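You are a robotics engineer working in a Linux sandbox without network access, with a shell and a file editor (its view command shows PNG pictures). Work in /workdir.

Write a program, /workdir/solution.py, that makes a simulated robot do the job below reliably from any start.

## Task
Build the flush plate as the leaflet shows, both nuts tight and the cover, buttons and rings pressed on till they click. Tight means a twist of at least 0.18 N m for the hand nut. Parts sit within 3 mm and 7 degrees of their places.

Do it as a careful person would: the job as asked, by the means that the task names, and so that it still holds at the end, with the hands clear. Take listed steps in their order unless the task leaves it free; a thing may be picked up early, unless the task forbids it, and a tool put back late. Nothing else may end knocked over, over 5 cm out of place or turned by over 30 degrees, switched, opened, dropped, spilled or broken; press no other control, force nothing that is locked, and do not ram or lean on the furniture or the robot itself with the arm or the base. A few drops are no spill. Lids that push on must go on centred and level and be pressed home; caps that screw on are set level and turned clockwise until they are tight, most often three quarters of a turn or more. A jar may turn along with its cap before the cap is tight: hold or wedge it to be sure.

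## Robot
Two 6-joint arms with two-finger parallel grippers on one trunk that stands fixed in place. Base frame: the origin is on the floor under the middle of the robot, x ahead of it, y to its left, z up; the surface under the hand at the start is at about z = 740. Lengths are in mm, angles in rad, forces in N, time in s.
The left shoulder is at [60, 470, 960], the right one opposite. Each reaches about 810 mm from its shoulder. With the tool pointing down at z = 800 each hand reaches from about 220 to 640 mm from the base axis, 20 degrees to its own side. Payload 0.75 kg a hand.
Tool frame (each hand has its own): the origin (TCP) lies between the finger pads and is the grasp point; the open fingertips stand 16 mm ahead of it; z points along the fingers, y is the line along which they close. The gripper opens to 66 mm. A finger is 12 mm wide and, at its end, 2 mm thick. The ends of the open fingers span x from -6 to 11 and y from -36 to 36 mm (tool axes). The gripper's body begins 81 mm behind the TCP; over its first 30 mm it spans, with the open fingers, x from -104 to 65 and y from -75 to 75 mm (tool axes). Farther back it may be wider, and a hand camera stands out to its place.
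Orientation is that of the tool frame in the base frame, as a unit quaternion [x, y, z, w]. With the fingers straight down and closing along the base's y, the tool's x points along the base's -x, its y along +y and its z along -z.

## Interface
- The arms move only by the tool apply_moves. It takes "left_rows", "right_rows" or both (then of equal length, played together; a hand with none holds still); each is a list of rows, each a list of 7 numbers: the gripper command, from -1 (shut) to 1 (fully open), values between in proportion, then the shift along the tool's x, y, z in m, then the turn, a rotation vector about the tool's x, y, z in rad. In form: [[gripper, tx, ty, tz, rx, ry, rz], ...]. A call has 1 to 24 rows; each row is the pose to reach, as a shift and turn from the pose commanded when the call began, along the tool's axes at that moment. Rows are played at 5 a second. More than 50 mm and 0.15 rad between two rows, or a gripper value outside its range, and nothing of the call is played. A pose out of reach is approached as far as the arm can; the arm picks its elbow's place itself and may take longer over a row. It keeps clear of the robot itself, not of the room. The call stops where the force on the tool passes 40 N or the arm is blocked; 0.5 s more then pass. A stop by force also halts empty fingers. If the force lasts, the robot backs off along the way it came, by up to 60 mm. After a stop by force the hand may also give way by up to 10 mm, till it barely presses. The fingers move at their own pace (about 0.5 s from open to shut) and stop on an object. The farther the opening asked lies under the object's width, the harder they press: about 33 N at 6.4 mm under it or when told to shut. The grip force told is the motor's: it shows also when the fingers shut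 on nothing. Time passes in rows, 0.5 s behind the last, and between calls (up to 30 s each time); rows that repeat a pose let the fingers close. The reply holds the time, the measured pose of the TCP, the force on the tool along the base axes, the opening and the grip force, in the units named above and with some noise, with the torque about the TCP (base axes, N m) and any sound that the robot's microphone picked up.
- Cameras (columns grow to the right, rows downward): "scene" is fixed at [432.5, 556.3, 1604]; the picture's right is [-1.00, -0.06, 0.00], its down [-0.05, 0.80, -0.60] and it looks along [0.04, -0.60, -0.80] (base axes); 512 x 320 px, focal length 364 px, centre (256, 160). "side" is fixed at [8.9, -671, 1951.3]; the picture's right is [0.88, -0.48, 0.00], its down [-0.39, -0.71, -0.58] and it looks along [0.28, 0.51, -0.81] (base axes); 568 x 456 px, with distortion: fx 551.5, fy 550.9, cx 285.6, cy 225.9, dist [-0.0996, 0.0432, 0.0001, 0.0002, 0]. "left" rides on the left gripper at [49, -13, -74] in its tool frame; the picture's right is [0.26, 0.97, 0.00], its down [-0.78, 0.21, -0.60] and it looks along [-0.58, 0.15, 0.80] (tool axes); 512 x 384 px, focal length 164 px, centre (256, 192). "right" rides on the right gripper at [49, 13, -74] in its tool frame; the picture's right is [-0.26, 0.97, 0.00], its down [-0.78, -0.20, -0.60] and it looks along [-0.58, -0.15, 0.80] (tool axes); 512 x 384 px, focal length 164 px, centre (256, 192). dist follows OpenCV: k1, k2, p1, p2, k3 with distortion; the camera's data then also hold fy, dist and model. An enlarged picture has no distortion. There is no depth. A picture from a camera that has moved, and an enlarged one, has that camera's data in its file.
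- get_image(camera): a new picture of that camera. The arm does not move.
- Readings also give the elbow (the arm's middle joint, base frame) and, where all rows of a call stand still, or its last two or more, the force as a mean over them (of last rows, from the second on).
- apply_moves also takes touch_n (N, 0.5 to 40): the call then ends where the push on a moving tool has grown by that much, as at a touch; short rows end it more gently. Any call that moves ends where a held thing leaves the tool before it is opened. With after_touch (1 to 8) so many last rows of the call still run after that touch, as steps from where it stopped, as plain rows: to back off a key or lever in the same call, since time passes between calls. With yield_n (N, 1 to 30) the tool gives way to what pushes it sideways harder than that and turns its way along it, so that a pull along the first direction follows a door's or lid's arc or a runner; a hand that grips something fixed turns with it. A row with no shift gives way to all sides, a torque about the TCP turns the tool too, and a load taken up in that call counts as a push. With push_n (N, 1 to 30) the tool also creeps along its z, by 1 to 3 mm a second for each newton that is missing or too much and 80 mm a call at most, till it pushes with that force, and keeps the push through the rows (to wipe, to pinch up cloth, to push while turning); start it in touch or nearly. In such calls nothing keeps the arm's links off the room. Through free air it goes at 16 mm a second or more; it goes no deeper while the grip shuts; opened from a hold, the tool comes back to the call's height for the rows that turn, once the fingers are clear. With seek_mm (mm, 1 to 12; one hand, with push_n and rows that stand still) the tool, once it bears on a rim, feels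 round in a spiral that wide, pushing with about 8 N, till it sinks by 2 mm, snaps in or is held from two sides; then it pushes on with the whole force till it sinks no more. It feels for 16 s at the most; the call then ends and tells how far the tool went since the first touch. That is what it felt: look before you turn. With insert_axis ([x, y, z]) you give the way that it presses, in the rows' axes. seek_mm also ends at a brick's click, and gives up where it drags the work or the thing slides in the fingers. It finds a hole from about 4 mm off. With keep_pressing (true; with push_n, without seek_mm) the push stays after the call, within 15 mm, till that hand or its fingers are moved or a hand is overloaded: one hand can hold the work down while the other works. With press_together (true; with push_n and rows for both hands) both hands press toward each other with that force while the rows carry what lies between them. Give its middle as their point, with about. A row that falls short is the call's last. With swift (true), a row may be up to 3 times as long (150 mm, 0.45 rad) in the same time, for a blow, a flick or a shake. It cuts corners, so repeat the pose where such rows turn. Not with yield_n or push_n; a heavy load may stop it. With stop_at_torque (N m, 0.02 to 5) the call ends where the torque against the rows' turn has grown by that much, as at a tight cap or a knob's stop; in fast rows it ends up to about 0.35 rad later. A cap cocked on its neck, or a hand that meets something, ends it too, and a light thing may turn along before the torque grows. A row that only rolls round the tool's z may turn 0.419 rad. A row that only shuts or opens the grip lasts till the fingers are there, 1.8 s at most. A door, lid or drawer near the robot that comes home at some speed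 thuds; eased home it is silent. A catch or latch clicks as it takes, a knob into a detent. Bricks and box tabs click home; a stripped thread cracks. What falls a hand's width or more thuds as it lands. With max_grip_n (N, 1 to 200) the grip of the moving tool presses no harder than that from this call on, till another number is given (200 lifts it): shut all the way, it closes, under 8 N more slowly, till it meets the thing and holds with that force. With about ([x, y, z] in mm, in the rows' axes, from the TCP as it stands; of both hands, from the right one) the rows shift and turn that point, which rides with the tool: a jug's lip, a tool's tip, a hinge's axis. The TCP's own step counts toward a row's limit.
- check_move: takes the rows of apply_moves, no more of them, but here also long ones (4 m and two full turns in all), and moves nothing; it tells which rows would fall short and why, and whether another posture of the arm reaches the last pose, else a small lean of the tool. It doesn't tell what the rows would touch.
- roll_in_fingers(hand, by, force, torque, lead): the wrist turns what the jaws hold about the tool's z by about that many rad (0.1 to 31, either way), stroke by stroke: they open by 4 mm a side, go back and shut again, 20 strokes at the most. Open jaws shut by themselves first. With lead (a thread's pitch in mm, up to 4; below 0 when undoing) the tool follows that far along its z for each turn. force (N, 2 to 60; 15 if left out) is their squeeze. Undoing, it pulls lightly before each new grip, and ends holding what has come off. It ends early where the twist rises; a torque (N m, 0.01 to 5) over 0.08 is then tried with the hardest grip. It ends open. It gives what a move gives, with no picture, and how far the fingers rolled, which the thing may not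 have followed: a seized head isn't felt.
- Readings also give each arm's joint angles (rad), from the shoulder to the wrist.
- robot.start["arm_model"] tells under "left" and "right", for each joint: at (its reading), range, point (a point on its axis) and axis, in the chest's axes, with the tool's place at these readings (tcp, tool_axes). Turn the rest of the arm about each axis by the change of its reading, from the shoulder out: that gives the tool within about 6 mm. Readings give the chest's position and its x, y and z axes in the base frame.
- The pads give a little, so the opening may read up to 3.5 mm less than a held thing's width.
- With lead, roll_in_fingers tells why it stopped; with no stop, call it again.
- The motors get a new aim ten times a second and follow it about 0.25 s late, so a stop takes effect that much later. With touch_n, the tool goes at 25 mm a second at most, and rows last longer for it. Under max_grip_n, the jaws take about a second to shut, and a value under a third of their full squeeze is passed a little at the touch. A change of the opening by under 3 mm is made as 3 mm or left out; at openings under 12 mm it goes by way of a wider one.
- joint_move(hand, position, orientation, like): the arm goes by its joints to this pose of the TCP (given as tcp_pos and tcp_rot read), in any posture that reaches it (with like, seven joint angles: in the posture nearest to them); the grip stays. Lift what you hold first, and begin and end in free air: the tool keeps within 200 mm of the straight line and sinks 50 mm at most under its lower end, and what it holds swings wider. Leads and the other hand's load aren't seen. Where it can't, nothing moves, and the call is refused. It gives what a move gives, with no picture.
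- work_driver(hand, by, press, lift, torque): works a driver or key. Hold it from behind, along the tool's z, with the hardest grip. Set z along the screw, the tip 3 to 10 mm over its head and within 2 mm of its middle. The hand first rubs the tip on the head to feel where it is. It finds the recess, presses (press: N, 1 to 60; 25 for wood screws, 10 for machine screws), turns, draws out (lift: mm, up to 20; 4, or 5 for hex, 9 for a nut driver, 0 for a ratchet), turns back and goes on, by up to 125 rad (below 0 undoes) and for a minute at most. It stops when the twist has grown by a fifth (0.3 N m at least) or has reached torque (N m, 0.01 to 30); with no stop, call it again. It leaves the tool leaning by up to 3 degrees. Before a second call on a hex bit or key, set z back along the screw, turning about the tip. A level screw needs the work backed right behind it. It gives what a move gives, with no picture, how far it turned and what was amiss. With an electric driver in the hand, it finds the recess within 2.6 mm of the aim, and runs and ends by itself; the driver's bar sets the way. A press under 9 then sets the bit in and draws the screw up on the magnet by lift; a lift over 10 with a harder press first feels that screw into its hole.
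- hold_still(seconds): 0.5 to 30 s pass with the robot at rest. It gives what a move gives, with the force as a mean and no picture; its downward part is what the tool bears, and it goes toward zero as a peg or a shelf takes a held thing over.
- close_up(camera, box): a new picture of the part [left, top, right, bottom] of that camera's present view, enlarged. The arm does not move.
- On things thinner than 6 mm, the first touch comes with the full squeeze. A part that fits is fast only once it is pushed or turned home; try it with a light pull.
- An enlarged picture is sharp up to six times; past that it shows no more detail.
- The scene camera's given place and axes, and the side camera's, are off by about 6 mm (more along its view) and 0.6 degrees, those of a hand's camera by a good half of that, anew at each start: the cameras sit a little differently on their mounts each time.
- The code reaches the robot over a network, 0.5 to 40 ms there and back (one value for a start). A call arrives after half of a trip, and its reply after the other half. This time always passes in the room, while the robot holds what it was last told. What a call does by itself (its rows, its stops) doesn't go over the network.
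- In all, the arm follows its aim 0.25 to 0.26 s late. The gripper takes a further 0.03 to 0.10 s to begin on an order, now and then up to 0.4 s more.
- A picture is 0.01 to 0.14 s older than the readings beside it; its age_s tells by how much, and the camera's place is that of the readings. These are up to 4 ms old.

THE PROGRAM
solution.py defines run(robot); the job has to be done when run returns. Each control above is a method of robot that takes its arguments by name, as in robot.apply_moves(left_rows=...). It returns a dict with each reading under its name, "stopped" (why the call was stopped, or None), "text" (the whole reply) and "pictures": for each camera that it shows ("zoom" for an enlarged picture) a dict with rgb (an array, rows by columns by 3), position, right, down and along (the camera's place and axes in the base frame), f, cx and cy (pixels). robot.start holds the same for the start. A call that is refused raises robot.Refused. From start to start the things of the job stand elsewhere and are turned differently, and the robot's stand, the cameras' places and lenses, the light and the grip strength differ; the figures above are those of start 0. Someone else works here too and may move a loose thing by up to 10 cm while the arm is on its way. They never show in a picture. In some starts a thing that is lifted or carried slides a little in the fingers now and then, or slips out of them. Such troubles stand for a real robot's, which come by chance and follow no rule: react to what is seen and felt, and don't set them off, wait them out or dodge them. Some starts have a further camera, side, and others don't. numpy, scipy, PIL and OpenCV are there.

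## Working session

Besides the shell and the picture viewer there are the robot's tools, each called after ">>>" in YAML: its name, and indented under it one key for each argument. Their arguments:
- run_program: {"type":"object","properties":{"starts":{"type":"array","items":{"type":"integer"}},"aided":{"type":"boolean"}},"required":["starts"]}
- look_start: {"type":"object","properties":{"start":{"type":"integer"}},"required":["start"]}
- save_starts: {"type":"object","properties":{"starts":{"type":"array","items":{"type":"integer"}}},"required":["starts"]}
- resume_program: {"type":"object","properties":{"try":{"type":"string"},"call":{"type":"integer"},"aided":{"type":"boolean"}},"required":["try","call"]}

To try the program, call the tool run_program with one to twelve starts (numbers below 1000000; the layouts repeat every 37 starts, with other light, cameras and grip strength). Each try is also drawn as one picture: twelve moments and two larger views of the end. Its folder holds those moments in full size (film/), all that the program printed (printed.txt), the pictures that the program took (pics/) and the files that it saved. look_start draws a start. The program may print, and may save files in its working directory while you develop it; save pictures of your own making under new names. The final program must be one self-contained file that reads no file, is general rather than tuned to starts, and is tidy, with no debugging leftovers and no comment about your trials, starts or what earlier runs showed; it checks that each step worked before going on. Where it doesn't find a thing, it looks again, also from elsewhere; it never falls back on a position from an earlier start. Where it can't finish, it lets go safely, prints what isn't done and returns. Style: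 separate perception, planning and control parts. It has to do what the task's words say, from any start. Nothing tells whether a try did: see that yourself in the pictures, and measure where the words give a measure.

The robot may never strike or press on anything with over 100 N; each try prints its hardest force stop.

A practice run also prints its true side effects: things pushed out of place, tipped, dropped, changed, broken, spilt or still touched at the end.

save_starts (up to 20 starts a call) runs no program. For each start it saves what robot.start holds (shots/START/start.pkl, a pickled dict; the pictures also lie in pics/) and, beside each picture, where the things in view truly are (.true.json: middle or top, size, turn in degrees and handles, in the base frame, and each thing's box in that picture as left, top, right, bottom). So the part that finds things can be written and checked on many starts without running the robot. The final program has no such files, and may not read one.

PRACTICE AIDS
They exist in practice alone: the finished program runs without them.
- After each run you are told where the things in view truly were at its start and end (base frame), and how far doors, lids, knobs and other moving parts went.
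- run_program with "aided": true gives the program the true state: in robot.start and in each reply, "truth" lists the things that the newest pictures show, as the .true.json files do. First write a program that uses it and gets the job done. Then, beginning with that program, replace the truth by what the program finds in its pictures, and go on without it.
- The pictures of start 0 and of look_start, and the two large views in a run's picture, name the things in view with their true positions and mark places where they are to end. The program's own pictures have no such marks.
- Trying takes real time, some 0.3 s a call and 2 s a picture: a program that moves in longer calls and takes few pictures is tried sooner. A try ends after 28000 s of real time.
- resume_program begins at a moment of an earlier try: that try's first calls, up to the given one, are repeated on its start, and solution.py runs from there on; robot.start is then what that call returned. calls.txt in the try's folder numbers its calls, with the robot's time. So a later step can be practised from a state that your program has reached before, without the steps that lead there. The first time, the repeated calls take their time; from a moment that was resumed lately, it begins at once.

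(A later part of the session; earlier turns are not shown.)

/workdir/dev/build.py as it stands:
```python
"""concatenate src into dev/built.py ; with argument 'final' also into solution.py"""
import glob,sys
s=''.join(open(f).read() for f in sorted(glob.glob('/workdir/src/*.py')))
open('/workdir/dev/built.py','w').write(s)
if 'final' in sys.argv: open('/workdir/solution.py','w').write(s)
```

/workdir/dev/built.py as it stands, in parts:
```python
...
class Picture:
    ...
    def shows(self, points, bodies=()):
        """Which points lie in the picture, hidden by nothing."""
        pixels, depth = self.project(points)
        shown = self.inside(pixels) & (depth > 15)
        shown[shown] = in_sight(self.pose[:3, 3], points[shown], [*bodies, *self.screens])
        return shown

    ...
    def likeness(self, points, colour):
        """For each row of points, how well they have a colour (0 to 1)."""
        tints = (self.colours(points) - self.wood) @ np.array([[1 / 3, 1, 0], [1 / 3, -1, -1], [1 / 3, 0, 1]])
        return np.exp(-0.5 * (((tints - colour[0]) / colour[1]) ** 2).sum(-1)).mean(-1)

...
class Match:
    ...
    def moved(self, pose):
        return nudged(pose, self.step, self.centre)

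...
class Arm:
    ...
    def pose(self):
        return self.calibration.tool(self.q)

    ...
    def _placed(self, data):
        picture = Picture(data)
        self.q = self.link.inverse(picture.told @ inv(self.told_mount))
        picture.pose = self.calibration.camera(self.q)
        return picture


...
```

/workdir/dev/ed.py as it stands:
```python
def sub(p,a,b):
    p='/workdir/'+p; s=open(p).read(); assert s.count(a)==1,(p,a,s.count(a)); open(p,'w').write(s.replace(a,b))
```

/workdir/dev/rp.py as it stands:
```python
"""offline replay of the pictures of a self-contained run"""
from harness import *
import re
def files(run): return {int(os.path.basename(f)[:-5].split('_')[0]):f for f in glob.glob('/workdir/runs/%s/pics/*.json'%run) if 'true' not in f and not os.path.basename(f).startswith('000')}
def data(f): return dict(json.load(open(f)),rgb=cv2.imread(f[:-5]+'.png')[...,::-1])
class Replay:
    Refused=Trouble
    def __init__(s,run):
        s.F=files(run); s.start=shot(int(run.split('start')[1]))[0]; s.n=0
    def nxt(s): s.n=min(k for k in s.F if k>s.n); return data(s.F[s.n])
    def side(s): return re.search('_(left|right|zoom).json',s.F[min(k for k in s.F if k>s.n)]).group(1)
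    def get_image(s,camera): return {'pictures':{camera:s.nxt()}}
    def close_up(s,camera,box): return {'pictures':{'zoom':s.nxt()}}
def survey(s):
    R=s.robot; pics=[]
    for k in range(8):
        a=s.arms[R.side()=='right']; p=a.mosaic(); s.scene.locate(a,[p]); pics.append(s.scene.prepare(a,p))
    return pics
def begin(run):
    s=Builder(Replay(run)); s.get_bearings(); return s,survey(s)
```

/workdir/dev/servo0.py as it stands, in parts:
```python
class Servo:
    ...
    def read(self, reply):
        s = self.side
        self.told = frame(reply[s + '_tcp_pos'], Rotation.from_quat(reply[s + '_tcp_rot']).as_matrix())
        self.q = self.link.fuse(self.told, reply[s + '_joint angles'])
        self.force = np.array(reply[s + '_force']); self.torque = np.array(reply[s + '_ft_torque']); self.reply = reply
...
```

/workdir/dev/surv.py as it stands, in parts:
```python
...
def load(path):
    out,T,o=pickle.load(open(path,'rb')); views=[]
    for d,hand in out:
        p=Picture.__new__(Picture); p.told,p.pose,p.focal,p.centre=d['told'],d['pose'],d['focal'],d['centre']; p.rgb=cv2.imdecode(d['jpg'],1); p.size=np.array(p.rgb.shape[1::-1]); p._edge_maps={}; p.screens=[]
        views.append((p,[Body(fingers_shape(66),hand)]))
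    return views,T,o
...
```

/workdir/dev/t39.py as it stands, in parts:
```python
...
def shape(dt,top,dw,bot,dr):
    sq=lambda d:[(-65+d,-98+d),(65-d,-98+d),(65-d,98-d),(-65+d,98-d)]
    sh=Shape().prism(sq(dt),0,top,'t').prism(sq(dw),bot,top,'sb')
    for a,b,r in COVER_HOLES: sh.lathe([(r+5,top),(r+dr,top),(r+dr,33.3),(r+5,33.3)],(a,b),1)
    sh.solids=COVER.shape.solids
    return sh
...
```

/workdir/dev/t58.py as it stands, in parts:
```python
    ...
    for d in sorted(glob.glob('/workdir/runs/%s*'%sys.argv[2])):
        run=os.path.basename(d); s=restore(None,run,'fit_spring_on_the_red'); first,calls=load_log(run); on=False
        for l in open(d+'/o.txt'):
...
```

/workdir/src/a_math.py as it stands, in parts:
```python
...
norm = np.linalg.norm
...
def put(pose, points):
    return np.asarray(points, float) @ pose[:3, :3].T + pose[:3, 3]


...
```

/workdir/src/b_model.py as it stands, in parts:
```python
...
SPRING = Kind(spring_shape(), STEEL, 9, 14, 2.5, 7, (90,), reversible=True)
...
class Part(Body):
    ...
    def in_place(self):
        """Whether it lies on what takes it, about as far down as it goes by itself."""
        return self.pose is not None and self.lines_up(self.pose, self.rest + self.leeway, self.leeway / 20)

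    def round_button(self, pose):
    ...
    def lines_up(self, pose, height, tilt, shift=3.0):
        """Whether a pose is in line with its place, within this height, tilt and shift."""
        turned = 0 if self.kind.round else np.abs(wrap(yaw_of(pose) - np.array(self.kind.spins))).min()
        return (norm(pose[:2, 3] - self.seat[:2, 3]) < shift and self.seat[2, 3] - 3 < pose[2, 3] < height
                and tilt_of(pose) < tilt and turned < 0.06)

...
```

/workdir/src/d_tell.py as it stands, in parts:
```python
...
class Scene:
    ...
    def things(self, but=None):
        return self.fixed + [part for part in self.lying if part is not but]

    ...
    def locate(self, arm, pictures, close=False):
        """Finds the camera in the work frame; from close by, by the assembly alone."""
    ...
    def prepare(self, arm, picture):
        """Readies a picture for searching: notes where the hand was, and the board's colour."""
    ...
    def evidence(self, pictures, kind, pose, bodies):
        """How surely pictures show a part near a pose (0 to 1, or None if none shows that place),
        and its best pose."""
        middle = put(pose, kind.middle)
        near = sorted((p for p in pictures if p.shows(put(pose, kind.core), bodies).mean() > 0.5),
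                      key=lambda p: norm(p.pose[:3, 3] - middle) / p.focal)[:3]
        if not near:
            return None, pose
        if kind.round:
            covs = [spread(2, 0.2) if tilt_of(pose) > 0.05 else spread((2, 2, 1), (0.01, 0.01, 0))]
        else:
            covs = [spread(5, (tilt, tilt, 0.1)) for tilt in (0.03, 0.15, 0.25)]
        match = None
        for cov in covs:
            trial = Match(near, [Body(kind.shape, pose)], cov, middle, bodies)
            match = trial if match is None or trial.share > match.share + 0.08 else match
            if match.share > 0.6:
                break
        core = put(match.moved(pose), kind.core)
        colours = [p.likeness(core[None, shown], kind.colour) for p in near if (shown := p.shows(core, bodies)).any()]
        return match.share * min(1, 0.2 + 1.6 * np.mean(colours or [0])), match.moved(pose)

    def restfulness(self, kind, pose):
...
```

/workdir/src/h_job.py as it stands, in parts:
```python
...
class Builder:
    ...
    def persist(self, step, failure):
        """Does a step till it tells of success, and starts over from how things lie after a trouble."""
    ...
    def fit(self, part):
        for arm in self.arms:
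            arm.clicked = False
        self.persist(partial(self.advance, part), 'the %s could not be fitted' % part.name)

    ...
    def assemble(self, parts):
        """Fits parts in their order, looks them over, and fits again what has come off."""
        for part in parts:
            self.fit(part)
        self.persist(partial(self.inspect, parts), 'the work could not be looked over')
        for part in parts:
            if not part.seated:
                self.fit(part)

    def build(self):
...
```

```bash
cd /workdir/dev; export PYTHONPATH=$PYTHONPATH:.; sed -i "s/        run=os.path.basename(d); s=restore/        if not glob.glob(d+'\/ck_*fit_spring_on_the_red*'): continue\n        run=os.path.basename(d); s=restore/" t58.py; (python t58.py ok 044 & python t58.py ok 043; wait); python - <<'E'
import numpy as np
np.set_printoptions(precision=2,suppress=True,linewidth=160)
V=np.vstack([np.load('/tmp/v_%s.npy'%r).reshape(-1,9) for r in('053','044','043')]); print(len(V)); P=[0,5,25,50,75,95,100]
print('share',np.percentile(V[:,0],P))
for k in(2,4): print('gain',np.percentile(V[:,k]-V[:,0],P),'tilt',np.percentile(V[:,k+1],P))
print(V[np.argsort(V[:,0]-V[:,4])[:12]])
print('first look tilt',np.percentile(V[V[:,6]<=3,5],P))
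E
```

```text
288
share [0.43 0.61 0.65 0.69 0.73 0.8  0.88]
gain [-0.17 -0.08 -0.02  0.01  0.05  0.11  0.23] tilt [-0.26 -0.2  -0.09 -0.05 -0.    0.07  0.24]
gain [-0.17 -0.08 -0.02  0.02  0.06  0.12  0.17] tilt [-0.47 -0.26 -0.12 -0.06 -0.    0.09  0.41]
[[  0.63   0.     0.81   0.11   0.8    0.12   1.    50.   523.  ]
 [  0.59   0.     0.76  -0.26   0.76  -0.26   9.    82.   478.  ]
 [  0.65   0.     0.68   0.05   0.81   0.41   6.    57.   551.  ]
 [  0.6    0.     0.75  -0.25   0.76  -0.26   7.    82.   461.  ]
 [  0.57  -0.     0.72  -0.06   0.72  -0.06   1.    38.   451.  ]
 [  0.43  -0.     0.59  -0.16   0.59  -0.16   6.    82.   457.  ]
 [  0.66  -0.     0.81  -0.04   0.81  -0.04   3.    79.   560.  ]
 [  0.62  -0.     0.77  -0.05   0.77  -0.05   6.    84.   464.  ]
 [  0.6   -0.     0.73  -0.26   0.74  -0.27   5.    82.   443.  ]
 [  0.63  -0.     0.76  -0.05   0.77  -0.05   3.    88.   462.  ]
 [  0.59   0.     0.72   0.08   0.73   0.08  10.    55.   484.  ]
 [  0.64   0.     0.7   -0.     0.78   0.06   9.    55.   473.  ]]
first look tilt [-0.47 -0.27 -0.15 -0.08 -0.03  0.03  0.22]
```

```bash
cd /workdir/dev; export PYTHONPATH=$PYTHONPATH:.; python - <<'E'
from ed import sub
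sub('src/b_model.py','''        return self.pose is not None and self.lines_up(self.pose, self.rest + self.leeway, self.leeway / 20)
''','''        if self.pose is None:
            return False
        if self.kind is SPRING:  # coils show their place less exactly, but this near they must be round the rod
            return norm((self.pose - self.seat)[:3, 3]) < 8
        return self.lines_up(self.pose, self.rest + self.leeway, self.leeway / 20)
''')
sub('src/d_tell.py','''        core = put(match.moved(pose), kind.core)
        colours = [p.likeness(core[None, shown], kind.colour) for p in near if (shown := p.shows(core, bodies)).any()]
        return match.share * min(1, 0.2 + 1.6 * np.mean(colours or [0])), match.moved(pose)
''','''        pose, twins = match.moved(pose), [body for body in bodies if body.shape is kind.shape]
        if any(norm(put(twin.pose, kind.middle) - put(pose, kind.middle)) < kind.radius for twin in twins):
            return 0.0, pose
        core = put(pose, kind.core)
        colours = [p.likeness(core[None, shown], kind.colour) for p in near if (shown := p.shows(core, bodies)).any()]
        return match.share * min(1, 0.2 + 1.6 * np.mean(colours or [0])), pose
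''')
sub('src/d_tell.py','''        and its best pose."""
        middle = put(pose, kind.middle)''','''        and its best pose. A like part among the bodies does not count."""
        middle = put(pose, kind.middle)''')
sub('src/h_job.py','''        self.persist(partial(self.inspect, parts), 'the work could not be looked over')
        for part in parts:
            if not part.seated:
                self.fit(part)
''','''        for _ in range(3):
            self.persist(partial(self.inspect, parts), 'the work could not be looked over')
            loose = [part for part in parts if not part.seated]
            if not loose:
                break
            for part in loose:
                self.fit(part)
''')
E
python build.py
cat > t59.py <<'E'
"""spring evidence in inspection pictures"""
from rp import *
s,pics=begin(sys.argv[1]); R=s.robot; sc=s.scene
for q in sc.parts[:5]: q.pose,q.seated=q.seat,True
for trip in sys.argv[2:]:
    P=[]
    for n in map(int,trip.split(',')):
        R.n=n-2; a=s.arms[R.side()=='right']; a.gap=66
        ps=[a._placed(data(R.F[n-1])),a._placed(data(R.F[n]))]; sc.locate(a,ps); P.append(sc.prepare(a,ps[1]))
    print(trip,['%.2f'%(sc.evidence(P,SPRING,q.seat,sc.things(q))[0] or -1) for q in sc.parts[5:7]])
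    q=sc.parts[6]; q.pose=q.seat; print('   twin on blue:',sc.evidence(P,SPRING,q.seat,sc.things(sc.parts[5]))[0]); q.pose=None
E
python t59.py 061_start333022 771,774,777 876,880,883; python t59.py 058_start72 758,761,764; cat ../runs/0[45]*/o.txt | grep "evidence SPRING" | awk -F']' '{print $2}' | awk '{print $1}' | sort -n | awk '{a[NR]=$1} END{print NR,a[1],a[2],a[3],a[int(NR/10)],a[int(NR/2)]}'
```

```text
771,774,777 ['0.74', '0.06']
   twin on blue: None
876,880,883 ['0.07', '0.62']
   twin on blue: None
758,761,764 ['0.61', '0.62']
   twin on blue: None
80 -1.00 -1.00 0.51 0.56 0.69
```

```bash
cd /workdir && python dev/build.py final && awk 'length>120' solution.py | head && wc -l solution.py && diff /tmp/solution_061.py solution.py; python -c "import ast;ast.parse(open('/workdir/solution.py').read())"; ls
```

```text
2135 solution.py
495c495,499
<         return self.pose is not None and self.lines_up(self.pose, self.rest + self.leeway, self.leeway / 20)
---
>         if self.pose is None:
>             return False
>         if self.kind is SPRING:  # coils show their place less exactly, but this near they must be round the rod
>             return norm((self.pose - self.seat)[:3, 3]) < 8
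>         return self.lines_up(self.pose, self.rest + self.leeway, self.leeway / 20)
1051c1055
<         and its best pose."""
---
>         and its best pose. A like part among the bodies does not count."""
1067c1071,1074
<         core = put(match.moved(pose), kind.core)
---
>         pose, twins = match.moved(pose), [body for body in bodies if body.shape is kind.shape]
>         if any(norm(put(twin.pose, kind.middle) - put(pose, kind.middle)) < kind.radius for twin in twins):
>             return 0.0, pose
>         core = put(pose, kind.core)
1069c1076
<         return match.share * min(1, 0.2 + 1.6 * np.mean(colours or [0])), match.moved(pose)
---
>         return match.share * min(1, 0.2 + 1.6 * np.mean(colours or [0])), pose
2102,2104c2109,2114
<         self.persist(partial(self.inspect, parts), 'the work could not be looked over')
<         for part in parts:
<             if not part.seated:
---
>         for _ in range(3):
>             self.persist(partial(self.inspect, parts), 'the work could not be looked over')
>             loose = [part for part in parts if not part.seated]
>             if not loose:
>                 break
>             for part in loose:
dev
pics
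runs
shots
solution.py
src
start0
```

>>> run_program:
  starts: [740027,740028,740030,740031,740032,740034,740036,740022]

```text
start 740027: the program ran to its end; ended at 1060 s after 785 calls; force stops 0; side effects: none; picture: runs/063_start740027/film.png
truly, at the start (base frame, mm): cross brace middle [557.0, 255.0, 764.0], turned -90.0 degrees; red push rod middle [265.0, 206.0, 766.0], turned -145.0 degrees; return spring middle [343.0, 142.0, 756.0], turned 91.0 degrees; blue push rod middle [401.0, 273.0, 766.0], turned -92.0 degrees; return spring middle [365.0, 279.0, 756.0], turned 160.0 degrees; hand nut middle [268.0, 301.0, 757.0], turned 22.0 degrees; large flush button middle [292.0, -174.0, 761.0], turned -71.0 degrees; hand nut middle [275.0, 133.0, 757.0], turned -58.0 degrees; small flush button middle [296.0, -11.0, 761.0], turned -38.0 degrees; cover plate middle [446.0, -219.0, 767.0], turned -90.0 degrees; large trim ring middle [447.0, 213.0, 754.0], turned -95.0 degrees; small trim ring middle [332.0, -278.0, 754.0], turned -176.0 degrees; flush plate leaflet middle [584.0, -55.0, 897.0], turned -90.0 degrees; back plate middle [422.0, 15.0, 769.0], turned -90.0 degrees; flush plate board middle [452.0, 5.0, 749.0], turned -90.0 degrees; lip balm tin middle [418.0, -380.0, 750.0], turned -90.0 degrees
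truly, at the end (base frame, mm): cross brace middle [422.0, 17.0, 762.0], turned -90.0 degrees; red push rod middle [422.0, 59.0, 774.0], turned -126.0 degrees; return spring middle [422.0, 58.0, 774.0], turned 95.0 degrees; blue push rod middle [421.0, -25.0, 774.0], turned -108.0 degrees; return spring middle [421.0, -26.0, 774.0], turned 128.0 degrees; hand nut middle [380.0, 17.0, 775.0], turned -26.0 degrees; large flush button middle [422.0, 59.0, 793.0], turned -41.0 degrees; hand nut middle [464.0, 17.0, 775.0], turned -71.0 degrees; small flush button middle [421.0, -25.0, 793.0], turned -53.0 degrees; cover plate middle [422.0, 17.0, 777.0], turned -90.0 degrees; large trim ring middle [422.0, 59.0, 796.0], turned -110.0 degrees; small trim ring middle [421.0, -25.0, 796.0], turned -160.0 degrees; guest soap middle [335.0, -380.0, 751.0], turned -90.0 degrees; lip balm tin middle [418.0, -380.0, 750.0], turned -90.0 degrees; green guest tray left front ear middle [322.0, -508.0, 741.0], turned to -0.0 degrees (shut 90.0, open 0.0); green guest tray left inner wall middle [398.0, -462.0, 741.0], turned to -0.0 degrees (shut 90.0, open 0.0)
truly, parts that move: green guest tray left inner wall turns from 90 (shut) to 0 (open) degrees: -0 at the start, -0 to -0 on the way, -0 at the end; green guest tray left front ear turns from 90 (shut) to 0 (open) degrees: -0 at the start, -0 to -0 on the way, -0 at the end
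The flush plate is built.

start 740028: the program ran to its end; ended at 1134 s after 840 calls; force stops 0; side effects: none; picture: runs/063_start740028/film.png
truly, at the start (base frame, mm): cross brace middle [557.0, 205.0, 764.0], turned -90.0 degrees; red push rod middle [410.0, 165.0, 766.0], turned -163.0 degrees; return spring middle [365.0, 95.0, 756.0], turned -15.0 degrees; blue push rod middle [340.0, 46.0, 766.0], turned 58.0 degrees; return spring middle [275.0, 61.0, 756.0], turned 71.0 degrees; hand nut middle [441.0, 121.0, 757.0], turned 149.0 degrees; large flush button middle [307.0, -233.0, 761.0], turned 176.0 degrees; hand nut middle [355.0, 259.0, 757.0], turned 99.0 degrees; small flush button middle [297.0, -102.0, 761.0], turned 21.0 degrees; cover plate middle [446.0, -269.0, 767.0], turned -90.0 degrees; large trim ring middle [436.0, 226.0, 754.0], turned -160.0 degrees; small trim ring middle [295.0, -321.0, 754.0], turned 127.0 degrees; flush plate leaflet middle [583.0, -105.0, 897.0], turned -90.0 degrees; back plate middle [422.0, -35.0, 769.0], turned -90.0 degrees; flush plate board middle [452.0, -45.0, 749.0], turned -90.0 degrees; guest soap middle [335.0, -430.0, 751.0], turned -90.0 degrees
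truly, at the end (base frame, mm): cross brace middle [420.0, -35.0, 762.0], turned -90.0 degrees; red push rod middle [421.0, 7.0, 774.0], turned -176.0 degrees; blue push rod middle [420.0, -78.0, 774.0], turned 44.0 degrees; return spring middle [421.0, 6.0, 774.0], turned 82.0 degrees; hand nut middle [463.0, -36.0, 775.0], turned 115.0 degrees; large flush button middle [421.0, 7.0, 793.0], turned 176.0 degrees; small flush button middle [420.0, -78.0, 793.0], turned 7.0 degrees; cover plate middle [421.0, -36.0, 777.0], turned -90.0 degrees; large trim ring middle [421.0, 6.0, 796.0], turned 170.0 degrees; small trim ring middle [421.0, -78.0, 796.0], turned 137.0 degrees; guest soap middle [335.0, -430.0, 751.0], turned -90.0 degrees; lip balm tin middle [418.0, -430.0, 750.0], turned -90.0 degrees; green guest tray left inner wall middle [398.0, -512.0, 741.0], turned to -0.0 degrees (shut 90.0, open 0.0); green guest tray left front ear middle [322.0, -558.0, 741.0], turned to -0.0 degrees (shut 90.0, open 0.0); hand lotion middle [505.0, -430.0, 776.0], turned -90.0 degrees; green guest tray left wall top middle [398.0, -535.0, 741.0], turned to -0.0 degrees (shut 90.0, open 0.0)
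truly, parts that move: green guest tray left inner wall turns from 90 (shut) to 0 (open) degrees: -0 at the start, -0 to -0 on the way, -0 at the end; green guest tray left front ear turns from 90 (shut) to 0 (open) degrees: -0 at the start, -0 to -0 on the way, -0 at the end; green guest tray left wall top turns from 90 (shut) to 0 (open) degrees: -0 at the start, -0 to -0 on the way, -0 at the end
Trying again: the small trim ring is not where it was expected.
The flush plate is built.

start 740030: the program ran to its end; ended at 1193 s after 932 calls; force stops 0; side effects: none; picture: runs/063_start740030/film.png
truly, at the start (base frame, mm): cross brace middle [557.0, 305.0, 764.0], turned -90.0 degrees; red push rod middle [288.0, 32.0, 766.0], turned -60.0 degrees; return spring middle [465.0, 357.0, 756.0], turned -140.0 degrees; blue push rod middle [403.0, 325.0, 766.0], turned 120.0 degrees; return spring middle [414.0, 381.0, 756.0], turned 38.0 degrees; hand nut middle [315.0, 271.0, 757.0], turned 109.0 degrees; large flush button middle [282.0, -27.0, 761.0], turned 3.0 degrees; hand nut middle [276.0, 355.0, 757.0], turned 171.0 degrees; small flush button middle [322.0, -158.0, 761.0], turned -90.0 degrees; cover plate middle [426.0, -173.0, 767.0], turned -91.0 degrees; large trim ring middle [467.0, 230.0, 754.0], turned -90.0 degrees; small trim ring middle [279.0, -233.0, 754.0], turned 17.0 degrees; back plate middle [422.0, 65.0, 769.0], turned -90.0 degrees; flush plate leaflet middle [584.0, -5.0, 897.0], turned -90.0 degrees; flush plate board middle [452.0, 55.0, 749.0], turned -90.0 degrees; guest soap middle [335.0, -330.0, 751.0], turned -90.0 degrees
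truly, at the end (base frame, mm): cross brace middle [422.0, 64.0, 762.0], turned -90.0 degrees; red push rod middle [421.0, 106.0, 774.0], turned -46.0 degrees; return spring middle [422.0, 21.0, 774.0], turned -160.0 degrees; blue push rod middle [422.0, 21.0, 774.0], turned 98.0 degrees; return spring middle [421.0, 106.0, 774.0], turned -1.0 degrees; hand nut middle [380.0, 63.0, 775.0], turned 71.0 degrees; large flush button middle [421.0, 106.0, 793.0], turned 19.0 degrees; hand nut middle [464.0, 64.0, 775.0], turned 97.0 degrees; small flush button middle [422.0, 21.0, 793.0], turned -90.0 degrees; cover plate middle [422.0, 64.0, 777.0], turned -90.0 degrees; large trim ring middle [421.0, 106.0, 796.0], turned -150.0 degrees; small trim ring middle [422.0, 22.0, 796.0], turned 47.0 degrees; guest soap middle [335.0, -330.0, 751.0], turned -90.0 degrees; green guest tray left front ear middle [322.0, -458.0, 741.0], turned to -0.0 degrees (shut 90.0, open 0.0); green guest tray left inner wall middle [398.0, -412.0, 741.0], turned to -0.0 degrees (shut 90.0, open 0.0); lip balm tin middle [418.0, -330.0, 750.0], turned -90.0 degrees
truly, parts that move: green guest tray left inner wall turns from 90 (shut) to 0 (open) degrees: -0 at the start, -0 to -0 on the way, -0 at the end; green guest tray left front ear turns from 90 (shut) to 0 (open) degrees: -0 at the start, -0 to -0 on the way, -0 at the end; green guest tray left wall top turns from 90 (shut) to 0 (open) degrees: -0 at the start, -0 to -0 on the way, -0 at the end
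Trying again: the fingers got no proper hold of the far hand nut.
Trying again: the far hand nut is not where it was expected.
Trying again: the spring on the red rod is not where it was expected.
The flush plate is built.

start 740031: the program ran to its end; ended at 1020 s after 778 calls; force stops 0; side effects: none; picture: runs/063_start740031/film.png
truly, at the start (base frame, mm): cross brace middle [657.0, 305.0, 764.0], turned -90.0 degrees; red push rod middle [522.0, 365.0, 766.0], turned -18.0 degrees; return spring middle [388.0, 248.0, 756.0], turned 141.0 degrees; blue push rod middle [366.0, 349.0, 766.0], turned -13.0 degrees; return spring middle [429.0, 262.0, 756.0], turned -147.0 degrees; hand nut middle [375.0, 54.0, 757.0], turned 35.0 degrees; large flush button middle [408.0, 119.0, 761.0], turned -79.0 degrees; hand nut middle [561.0, 339.0, 757.0], turned 150.0 degrees; small flush button middle [368.0, -318.0, 752.0], turned -15.0 degrees; cover plate middle [546.0, -169.0, 767.0], turned -90.0 degrees; large trim ring middle [567.0, 230.0, 754.0], turned -90.0 degrees; small trim ring middle [399.0, -44.0, 754.0], turned 5.0 degrees; back plate middle [522.0, 65.0, 769.0], turned -90.0 degrees; flush plate board middle [552.0, 55.0, 749.0], turned -90.0 degrees; flush plate leaflet middle [684.0, -5.0, 897.0], turned -90.0 degrees; guest soap middle [435.0, -330.0, 751.0], turned -90.0 degrees
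truly, at the end (base frame, mm): cross brace middle [521.0, 68.0, 762.0], turned -90.0 degrees; red push rod middle [520.0, 109.0, 774.0], turned -32.0 degrees; return spring middle [519.0, 25.0, 774.0], turned 109.0 degrees; blue push rod middle [520.0, 25.0, 774.0], turned -62.0 degrees; return spring middle [520.0, 110.0, 774.0], turned -160.0 degrees; hand nut middle [478.0, 67.0, 775.0], turned 13.0 degrees; large flush button middle [520.0, 109.0, 793.0], turned -79.0 degrees; hand nut middle [562.0, 67.0, 775.0], turned 90.0 degrees; small flush button middle [520.0, 25.0, 793.0], turned -89.0 degrees; cover plate middle [520.0, 67.0, 777.0], turned -90.0 degrees; large trim ring middle [521.0, 109.0, 796.0], turned -90.0 degrees; small trim ring middle [520.0, 25.0, 796.0], turned 21.0 degrees; guest soap middle [435.0, -330.0, 751.0], turned -90.0 degrees; green guest tray left front ear middle [422.0, -458.0, 741.0], turned to -0.0 degrees (shut 90.0, open 0.0); green guest tray left inner wall middle [498.0, -412.0, 741.0], turned to -0.0 degrees (shut 90.0, open 0.0); green guest tray left wall top middle [498.0, -435.0, 741.0], turned to -0.0 degrees (shut 90.0, open 0.0)
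truly, parts that move: green guest tray left inner wall turns from 90 (shut) to 0 (open) degrees: -0 at the start, -0 to -0 on the way, -0 at the end; green guest tray left front ear turns from 90 (shut) to 0 (open) degrees: -0 at the start, -0 to -0 on the way, -0 at the end; green guest tray left wall top turns from 90 (shut) to 0 (open) degrees: -0 at the start, -0 to -0 on the way, -0 at the end
The flush plate is built.

start 740032: the program ran to its end; ended at 1250 s after 932 calls; force stops 0; side effects: none; picture: runs/063_start740032/film.png
truly, at the start (base frame, mm): cross brace middle [557.0, 305.0, 764.0], turned -90.0 degrees; red push rod middle [334.0, 303.0, 766.0], turned -139.0 degrees; return spring middle [467.0, 376.0, 756.0], turned 38.0 degrees; blue push rod middle [282.0, 328.0, 766.0], turned 4.0 degrees; return spring middle [286.0, 289.0, 756.0], turned -72.0 degrees; hand nut middle [362.0, 379.0, 757.0], turned -52.0 degrees; large flush button middle [322.0, 165.0, 761.0], turned -7.0 degrees; hand nut middle [303.0, 382.0, 757.0], turned -165.0 degrees; small flush button middle [320.0, -111.0, 761.0], turned -159.0 degrees; cover plate middle [446.0, -169.0, 767.0], turned -90.0 degrees; large trim ring middle [450.0, 246.0, 754.0], turned -34.0 degrees; small trim ring middle [307.0, -247.0, 754.0], turned -138.0 degrees; back plate middle [422.0, 65.0, 769.0], turned -90.0 degrees; flush plate leaflet middle [584.0, -5.0, 897.0], turned -90.0 degrees; flush plate board middle [452.0, 55.0, 749.0], turned -90.0 degrees; guest soap middle [335.0, -330.0, 751.0], turned -90.0 degrees
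truly, at the end (base frame, mm): cross brace middle [420.0, 68.0, 762.0], turned -90.0 degrees; red push rod middle [420.0, 110.0, 774.0], turned -153.0 degrees; blue push rod middle [420.0, 26.0, 774.0], turned -26.0 degrees; return spring middle [419.0, 26.0, 774.0], turned -21.0 degrees; hand nut middle [462.0, 68.0, 775.0], turned -105.0 degrees; large flush button middle [420.0, 110.0, 793.0], turned -6.0 degrees; hand nut middle [378.0, 68.0, 775.0], turned 115.0 degrees; small flush button middle [420.0, 26.0, 793.0], turned -158.0 degrees; cover plate middle [420.0, 68.0, 777.0], turned -90.0 degrees; large trim ring middle [420.0, 110.0, 796.0], turned -21.0 degrees; small trim ring middle [420.0, 26.0, 796.0], turned -92.0 degrees; guest soap middle [335.0, -330.0, 751.0], turned -90.0 degrees; green guest tray left front ear middle [322.0, -458.0, 741.0], turned to -0.0 degrees (shut 90.0, open 0.0); green guest tray left inner wall middle [398.0, -412.0, 741.0], turned to -0.0 degrees (shut 90.0, open 0.0); lip balm tin middle [418.0, -330.0, 750.0], turned -90.0 degrees; green guest tray left wall top middle [398.0, -435.0, 741.0], turned to -0.0 degrees (shut 90.0, open 0.0)
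truly, parts that move: green guest tray left inner wall turns from 90 (shut) to 0 (open) degrees: -0 at the start, -0 to -0 on the way, -0 at the end; green guest tray left front ear turns from 90 (shut) to 0 (open) degrees: -0 at the start, -0 to -0 on the way, -0 at the end; green guest tray left wall top turns from 90 (shut) to 0 (open) degrees: -0 at the start, -0 to -0 on the way, -0 at the end
Trying again: the spring on the blue rod does not go in.
The flush plate is built.

start 740034: the program ran to its end; ended at 1054 s after 778 calls; force stops 0; side effects: none; picture: runs/063_start740034/film.png
truly, at the start (base frame, mm): cross brace middle [607.0, 355.0, 764.0], turned -90.0 degrees; red push rod middle [394.0, 254.0, 766.0], turned -38.0 degrees; return spring middle [470.0, 443.0, 749.0], turned -179.0 degrees; blue push rod middle [371.0, 180.0, 766.0], turned -144.0 degrees; return spring middle [335.0, 412.0, 756.0], turned 180.0 degrees; hand nut middle [319.0, 196.0, 757.0], turned 60.0 degrees; large flush button middle [372.0, -35.0, 761.0], turned -90.0 degrees; hand nut middle [519.0, 261.0, 757.0], turned 37.0 degrees; small flush button middle [318.0, -97.0, 761.0], turned -43.0 degrees; cover plate middle [496.0, -119.0, 767.0], turned -90.0 degrees; large trim ring middle [360.0, 74.0, 754.0], turned 108.0 degrees; small trim ring middle [383.0, -111.0, 754.0], turned -175.0 degrees; guest soap middle [385.0, -280.0, 751.0], turned -90.0 degrees; flush plate leaflet middle [634.0, 45.0, 897.0], turned -90.0 degrees; back plate middle [472.0, 115.0, 769.0], turned -90.0 degrees; lip balm tin middle [468.0, -280.0, 750.0], turned -90.0 degrees
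truly, at the end (base frame, mm): cross brace middle [472.0, 115.0, 762.0], turned -90.0 degrees; red push rod middle [472.0, 157.0, 774.0], turned -52.0 degrees; return spring middle [472.0, 74.0, 774.0], turned -120.0 degrees; blue push rod middle [472.0, 73.0, 774.0], turned -142.0 degrees; return spring middle [471.0, 157.0, 774.0], turned 148.0 degrees; hand nut middle [514.0, 115.0, 775.0], turned 24.0 degrees; large flush button middle [472.0, 157.0, 793.0], turned -60.0 degrees; hand nut middle [430.0, 115.0, 775.0], turned -76.0 degrees; small flush button middle [472.0, 73.0, 793.0], turned -28.0 degrees; cover plate middle [472.0, 115.0, 777.0], turned -90.0 degrees; large trim ring middle [472.0, 157.0, 796.0], turned 92.0 degrees; small trim ring middle [472.0, 73.0, 796.0], turned -160.0 degrees; green guest tray left front ear middle [372.0, -408.0, 741.0], turned to -0.0 degrees (shut 90.0, open 0.0); guest soap middle [385.0, -280.0, 751.0], turned -90.0 degrees; green guest tray left wall top middle [448.0, -385.0, 741.0], turned to -0.0 degrees (shut 90.0, open 0.0); green guest tray left inner wall middle [448.0, -362.0, 741.0], turned to -0.0 degrees (shut 90.0, open 0.0)
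truly, parts that move: green guest tray left inner wall turns from 90 (shut) to 0 (open) degrees: -0 at the start, -0 to -0 on the way, -0 at the end; green guest tray left front ear turns from 90 (shut) to 0 (open) degrees: -0 at the start, -0 to -0 on the way, -0 at the end; green guest tray left wall top turns from 90 (shut) to 0 (open) degrees: -0 at the start, -0 to -0 on the way, -0 at the end
The flush plate is built.

start 740036: the program ran to its end; ended at 1014 s after 783 calls; force stops 0; side effects: none; picture: runs/063_start740036/film.png
truly, at the start (base frame, mm): cross brace middle [557.0, 355.0, 764.0], turned -90.0 degrees; red push rod middle [319.0, 224.0, 766.0], turned -120.0 degrees; return spring middle [447.0, 386.0, 756.0], turned 153.0 degrees; blue push rod middle [374.0, 248.0, 766.0], turned -14.0 degrees; return spring middle [325.0, 174.0, 756.0], turned -17.0 degrees; hand nut middle [314.0, 51.0, 757.0], turned -124.0 degrees; large flush button middle [336.0, -44.0, 761.0], turned 17.0 degrees; hand nut middle [474.0, 335.0, 757.0], turned 87.0 degrees; small flush button middle [309.0, 122.0, 761.0], turned 140.0 degrees; cover plate middle [446.0, -119.0, 767.0], turned -90.0 degrees; large trim ring middle [467.0, 280.0, 754.0], turned -90.0 degrees; small trim ring middle [322.0, -181.0, 754.0], turned -90.0 degrees; flush plate leaflet middle [584.0, 45.0, 897.0], turned -90.0 degrees; back plate middle [422.0, 115.0, 769.0], turned -90.0 degrees; guest soap middle [335.0, -280.0, 751.0], turned -90.0 degrees; flush plate board middle [452.0, 105.0, 749.0], turned -90.0 degrees
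truly, at the end (base frame, mm): cross brace middle [421.0, 116.0, 762.0], turned -90.0 degrees; red push rod middle [421.0, 157.0, 774.0], turned -104.0 degrees; return spring middle [421.0, 74.0, 774.0], turned 125.0 degrees; blue push rod middle [421.0, 73.0, 774.0], turned -30.0 degrees; hand nut middle [463.0, 116.0, 775.0], turned -156.0 degrees; large flush button middle [421.0, 157.0, 793.0], turned 32.0 degrees; hand nut middle [379.0, 116.0, 775.0], turned -17.0 degrees; small flush button middle [421.0, 73.0, 793.0], turned 164.0 degrees; cover plate middle [421.0, 116.0, 777.0], turned -90.0 degrees; large trim ring middle [421.0, 158.0, 796.0], turned -135.0 degrees; small trim ring middle [421.0, 74.0, 796.0], turned -44.0 degrees; green guest tray left front ear middle [322.0, -408.0, 741.0], turned to -0.0 degrees (shut 90.0, open 0.0); guest soap middle [335.0, -280.0, 751.0], turned -90.0 degrees; green guest tray left wall top middle [398.0, -385.0, 741.0], turned to -0.0 degrees (shut 90.0, open 0.0); green guest tray left inner wall middle [398.0, -362.0, 741.0], turned to -0.0 degrees (shut 90.0, open 0.0); green guest tray left outer wall middle [398.0, -408.0, 741.0], turned to 0.0 degrees (shut 90.0, open 0.0)
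truly, parts that move: green guest tray left inner wall turns from 90 (shut) to 0 (open) degrees: -0 at the start, -0 to -0 on the way, -0 at the end; green guest tray left front ear turns from 90 (shut) to 0 (open) degrees: -0 at the start, -0 to -0 on the way, -0 at the end; green guest tray left wall top turns from 90 (shut) to 0 (open) degrees: -0 at the start, -0 to -0 on the way, -0 at the end; green guest tray left outer wall turns from 90 (shut) to 0 (open) degrees: 0 at the start, 0 to 0 on the way, 0 at the end
Trying again: the small flush button is not where it was expected.
The flush plate is built.

start 740022: the program ran to its end; ended at 1145 s after 825 calls; force stops 0; side effects: none; picture: runs/063_start740022/film.png
truly, at the start (base frame, mm): cross brace middle [657.0, 255.0, 764.0], turned -90.0 degrees; red push rod middle [441.0, 31.0, 766.0], turned 89.0 degrees; return spring middle [386.0, 278.0, 756.0], turned -36.0 degrees; blue push rod middle [417.0, -13.0, 766.0], turned 167.0 degrees; return spring middle [570.0, 275.0, 756.0], turned 153.0 degrees; hand nut middle [386.0, -51.0, 757.0], turned -130.0 degrees; large flush button middle [406.0, -140.0, 761.0], turned -171.0 degrees; hand nut middle [366.0, 108.0, 757.0], turned -33.0 degrees; small flush button middle [388.0, -205.0, 761.0], turned -27.0 degrees; cover plate middle [546.0, -219.0, 767.0], turned -90.0 degrees; large trim ring middle [440.0, 198.0, 754.0], turned 140.0 degrees; small trim ring middle [422.0, -281.0, 754.0], turned -90.0 degrees; back plate middle [522.0, 15.0, 769.0], turned -90.0 degrees; guest soap middle [435.0, -380.0, 751.0], turned -90.0 degrees; flush plate board middle [552.0, 5.0, 749.0], turned -90.0 degrees; lip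 balm tin middle [518.0, -380.0, 750.0], turned -90.0 degrees
truly, at the end (base frame, mm): cross brace middle [522.0, 13.0, 762.0], turned -90.0 degrees; return spring middle [522.0, -29.0, 774.0], turned -143.0 degrees; blue push rod middle [522.0, -29.0, 774.0], turned 165.0 degrees; return spring middle [521.0, 56.0, 774.0], turned 124.0 degrees; hand nut middle [564.0, 14.0, 775.0], turned -167.0 degrees; large flush button middle [521.0, 56.0, 793.0], turned -155.0 degrees; hand nut middle [480.0, 14.0, 775.0], turned -82.0 degrees; small flush button middle [522.0, -29.0, 793.0], turned -27.0 degrees; cover plate middle [522.0, 14.0, 777.0], turned -90.0 degrees; large trim ring middle [522.0, 56.0, 796.0], turned 154.0 degrees; small trim ring middle [522.0, -28.0, 796.0], turned -75.0 degrees; guest soap middle [435.0, -380.0, 751.0], turned -90.0 degrees; green guest tray left front ear middle [422.0, -508.0, 741.0], turned to -0.0 degrees (shut 90.0, open 0.0); lip balm tin middle [518.0, -380.0, 750.0], turned -90.0 degrees; green guest tray left inner wall middle [498.0, -462.0, 741.0], turned to -0.0 degrees (shut 90.0, open 0.0); green guest tray left wall top middle [498.0, -485.0, 741.0], turned to -0.0 degrees (shut 90.0, open 0.0)
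truly, parts that move: green guest tray left inner wall turns from 90 (shut) to 0 (open) degrees: -0 at the start, -0 to -0 on the way, -0 at the end; green guest tray left front ear turns from 90 (shut) to 0 (open) degrees: -0 at the start, -0 to -0 on the way, -0 at the end; green guest tray left wall top turns from 90 (shut) to 0 (open) degrees: -0 at the start, -0 to -0 on the way, -0 at the end
Trying again: the cover plate is not where it was expected.
The flush plate is built.
```

```bash
cd /workdir/dev && cat t56.py && python t56.py 063 1 && python -c "
from PIL import Image; print(Image.open('/tmp/s.png').size)"
```

```text
"""the inspection pictures (before the cover and at the end) of self-contained runs"""
import sys,glob,json,os,cv2,numpy as np
ims=[]
for d in sorted(glob.glob('/workdir/runs/%s_start*'%sys.argv[1])):
    F={int(os.path.basename(f).split('_')[0]):f for f in glob.glob(d+'/pics/*.png') if not os.path.basename(f).startswith('000')}
    N=sorted(F); J=lambda n:json.load(open(F[n][:-4]+'.json'))
    last=[n for n in N if 'zoom' in F[n]][-3:]; P=np.array([J(n)['position'] for n in last])
    Zs=[n for n in N if 'zoom' in F[n] and n<last[0]]
    pos={n:np.array(J(n)['position']) for n in Zs}
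    trip=min(((np.abs(np.array([pos[n] for n in Zs[k:k+3]])-P).max(),Zs[k:k+3]) for k in range(len(Zs)-2)),key=lambda t:t[0])
    print(os.path.basename(d),trip)
    im=cv2.resize(cv2.imread(F[trip[1][int(sys.argv[2]) if len(sys.argv)>2 else 1]]),(440,330),interpolation=cv2.INTER_AREA); cv2.putText(im,d.split('start')[1],(5,20),0,.7,(0,0,255),2); ims.append(im)
while len(ims)%4: ims.append(0*ims[0])
cv2.imwrite('/tmp/s.png',np.vstack([np.hstack(ims[k:k+4]) for k in range(0,len(ims),4)]))
063_start740022 (np.float64(2.6000000000000227), [531, 534, 537])
063_start740027 (np.float64(2.3000000000000114), [560, 563, 566])
063_start740028 (np.float64(4.100000000000023), [549, 552, 555])
063_start740030 (np.float64(2.8999999999999773), [680, 683, 686])
063_start740031 (np.float64(2.1999999999999886), [546, 549, 552])
063_start740032 (np.float64(1.8000000000000114), [704, 707, 710])
063_start740034 (np.float64(2.5), [551, 555, 558])
063_start740036 (np.float64(1.400000000000091), [483, 486, 489])
(1760, 660)
```

View /tmp/s.png

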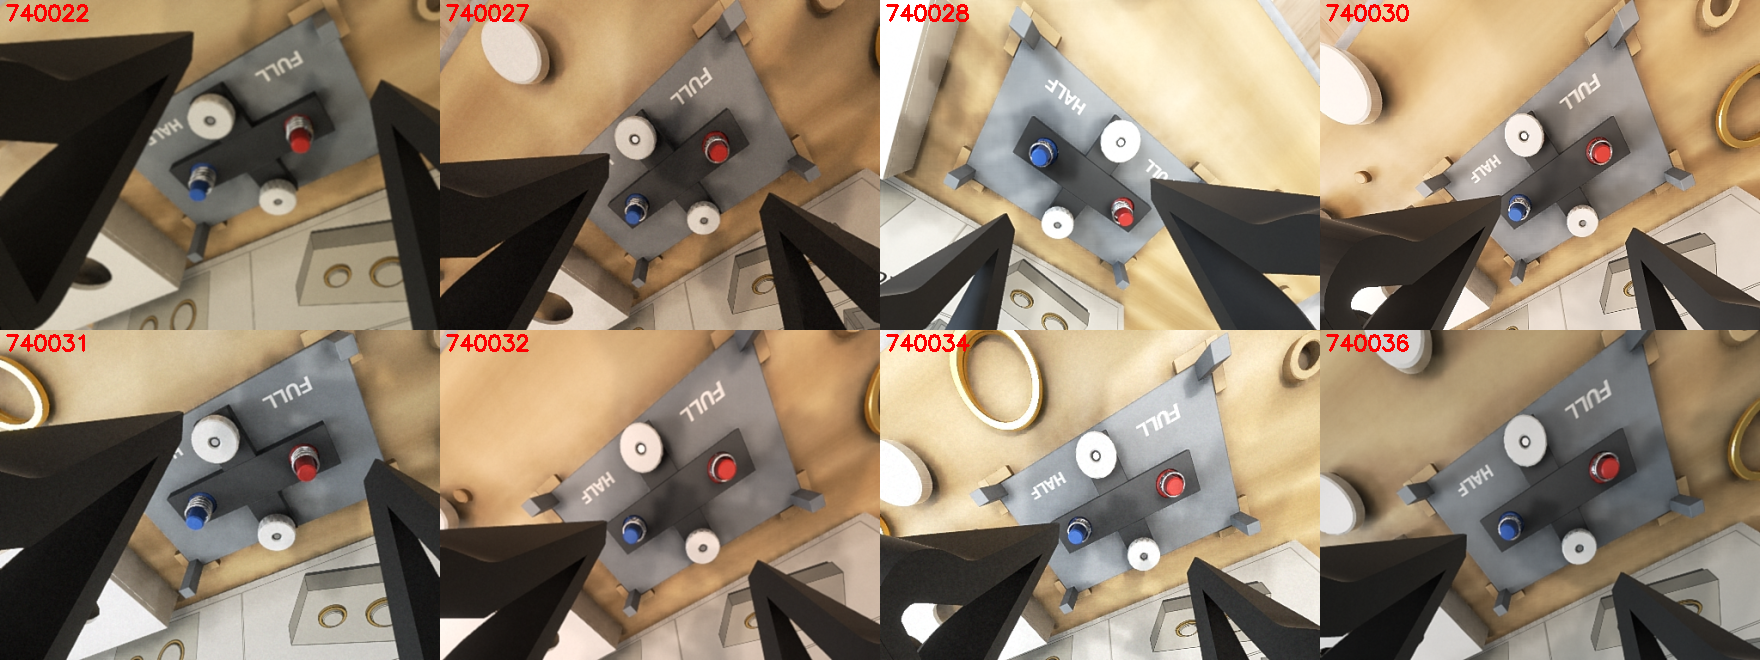

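```bash
cd /workdir && python - <<'E'
import glob,cv2,numpy as np
rows=[]
for s,ns in (('740028',(549,552,555)),('740032',(704,707,710)),('740036',(483,486,489))):
    r=[]
    for n in ns:
        f=glob.glob(f'runs/063_start{s}/pics/{n}_*.png')[0]
        im=cv2.imread(f); h,w=im.shape[:2]
        im=im[int(h*.25):int(h*.8),int(w*.25):int(w*.8)]
        im=cv2.resize(im,(560,420),interpolation=cv2.INTER_CUBIC); cv2.putText(im,s,(5,20),0,.7,(0,0,255),2); r.append(im)
    rows.append(np.hstack(r))
cv2.imwrite('/tmp/s2.png',np.vstack(rows))
E
```

```text
(no output)
```

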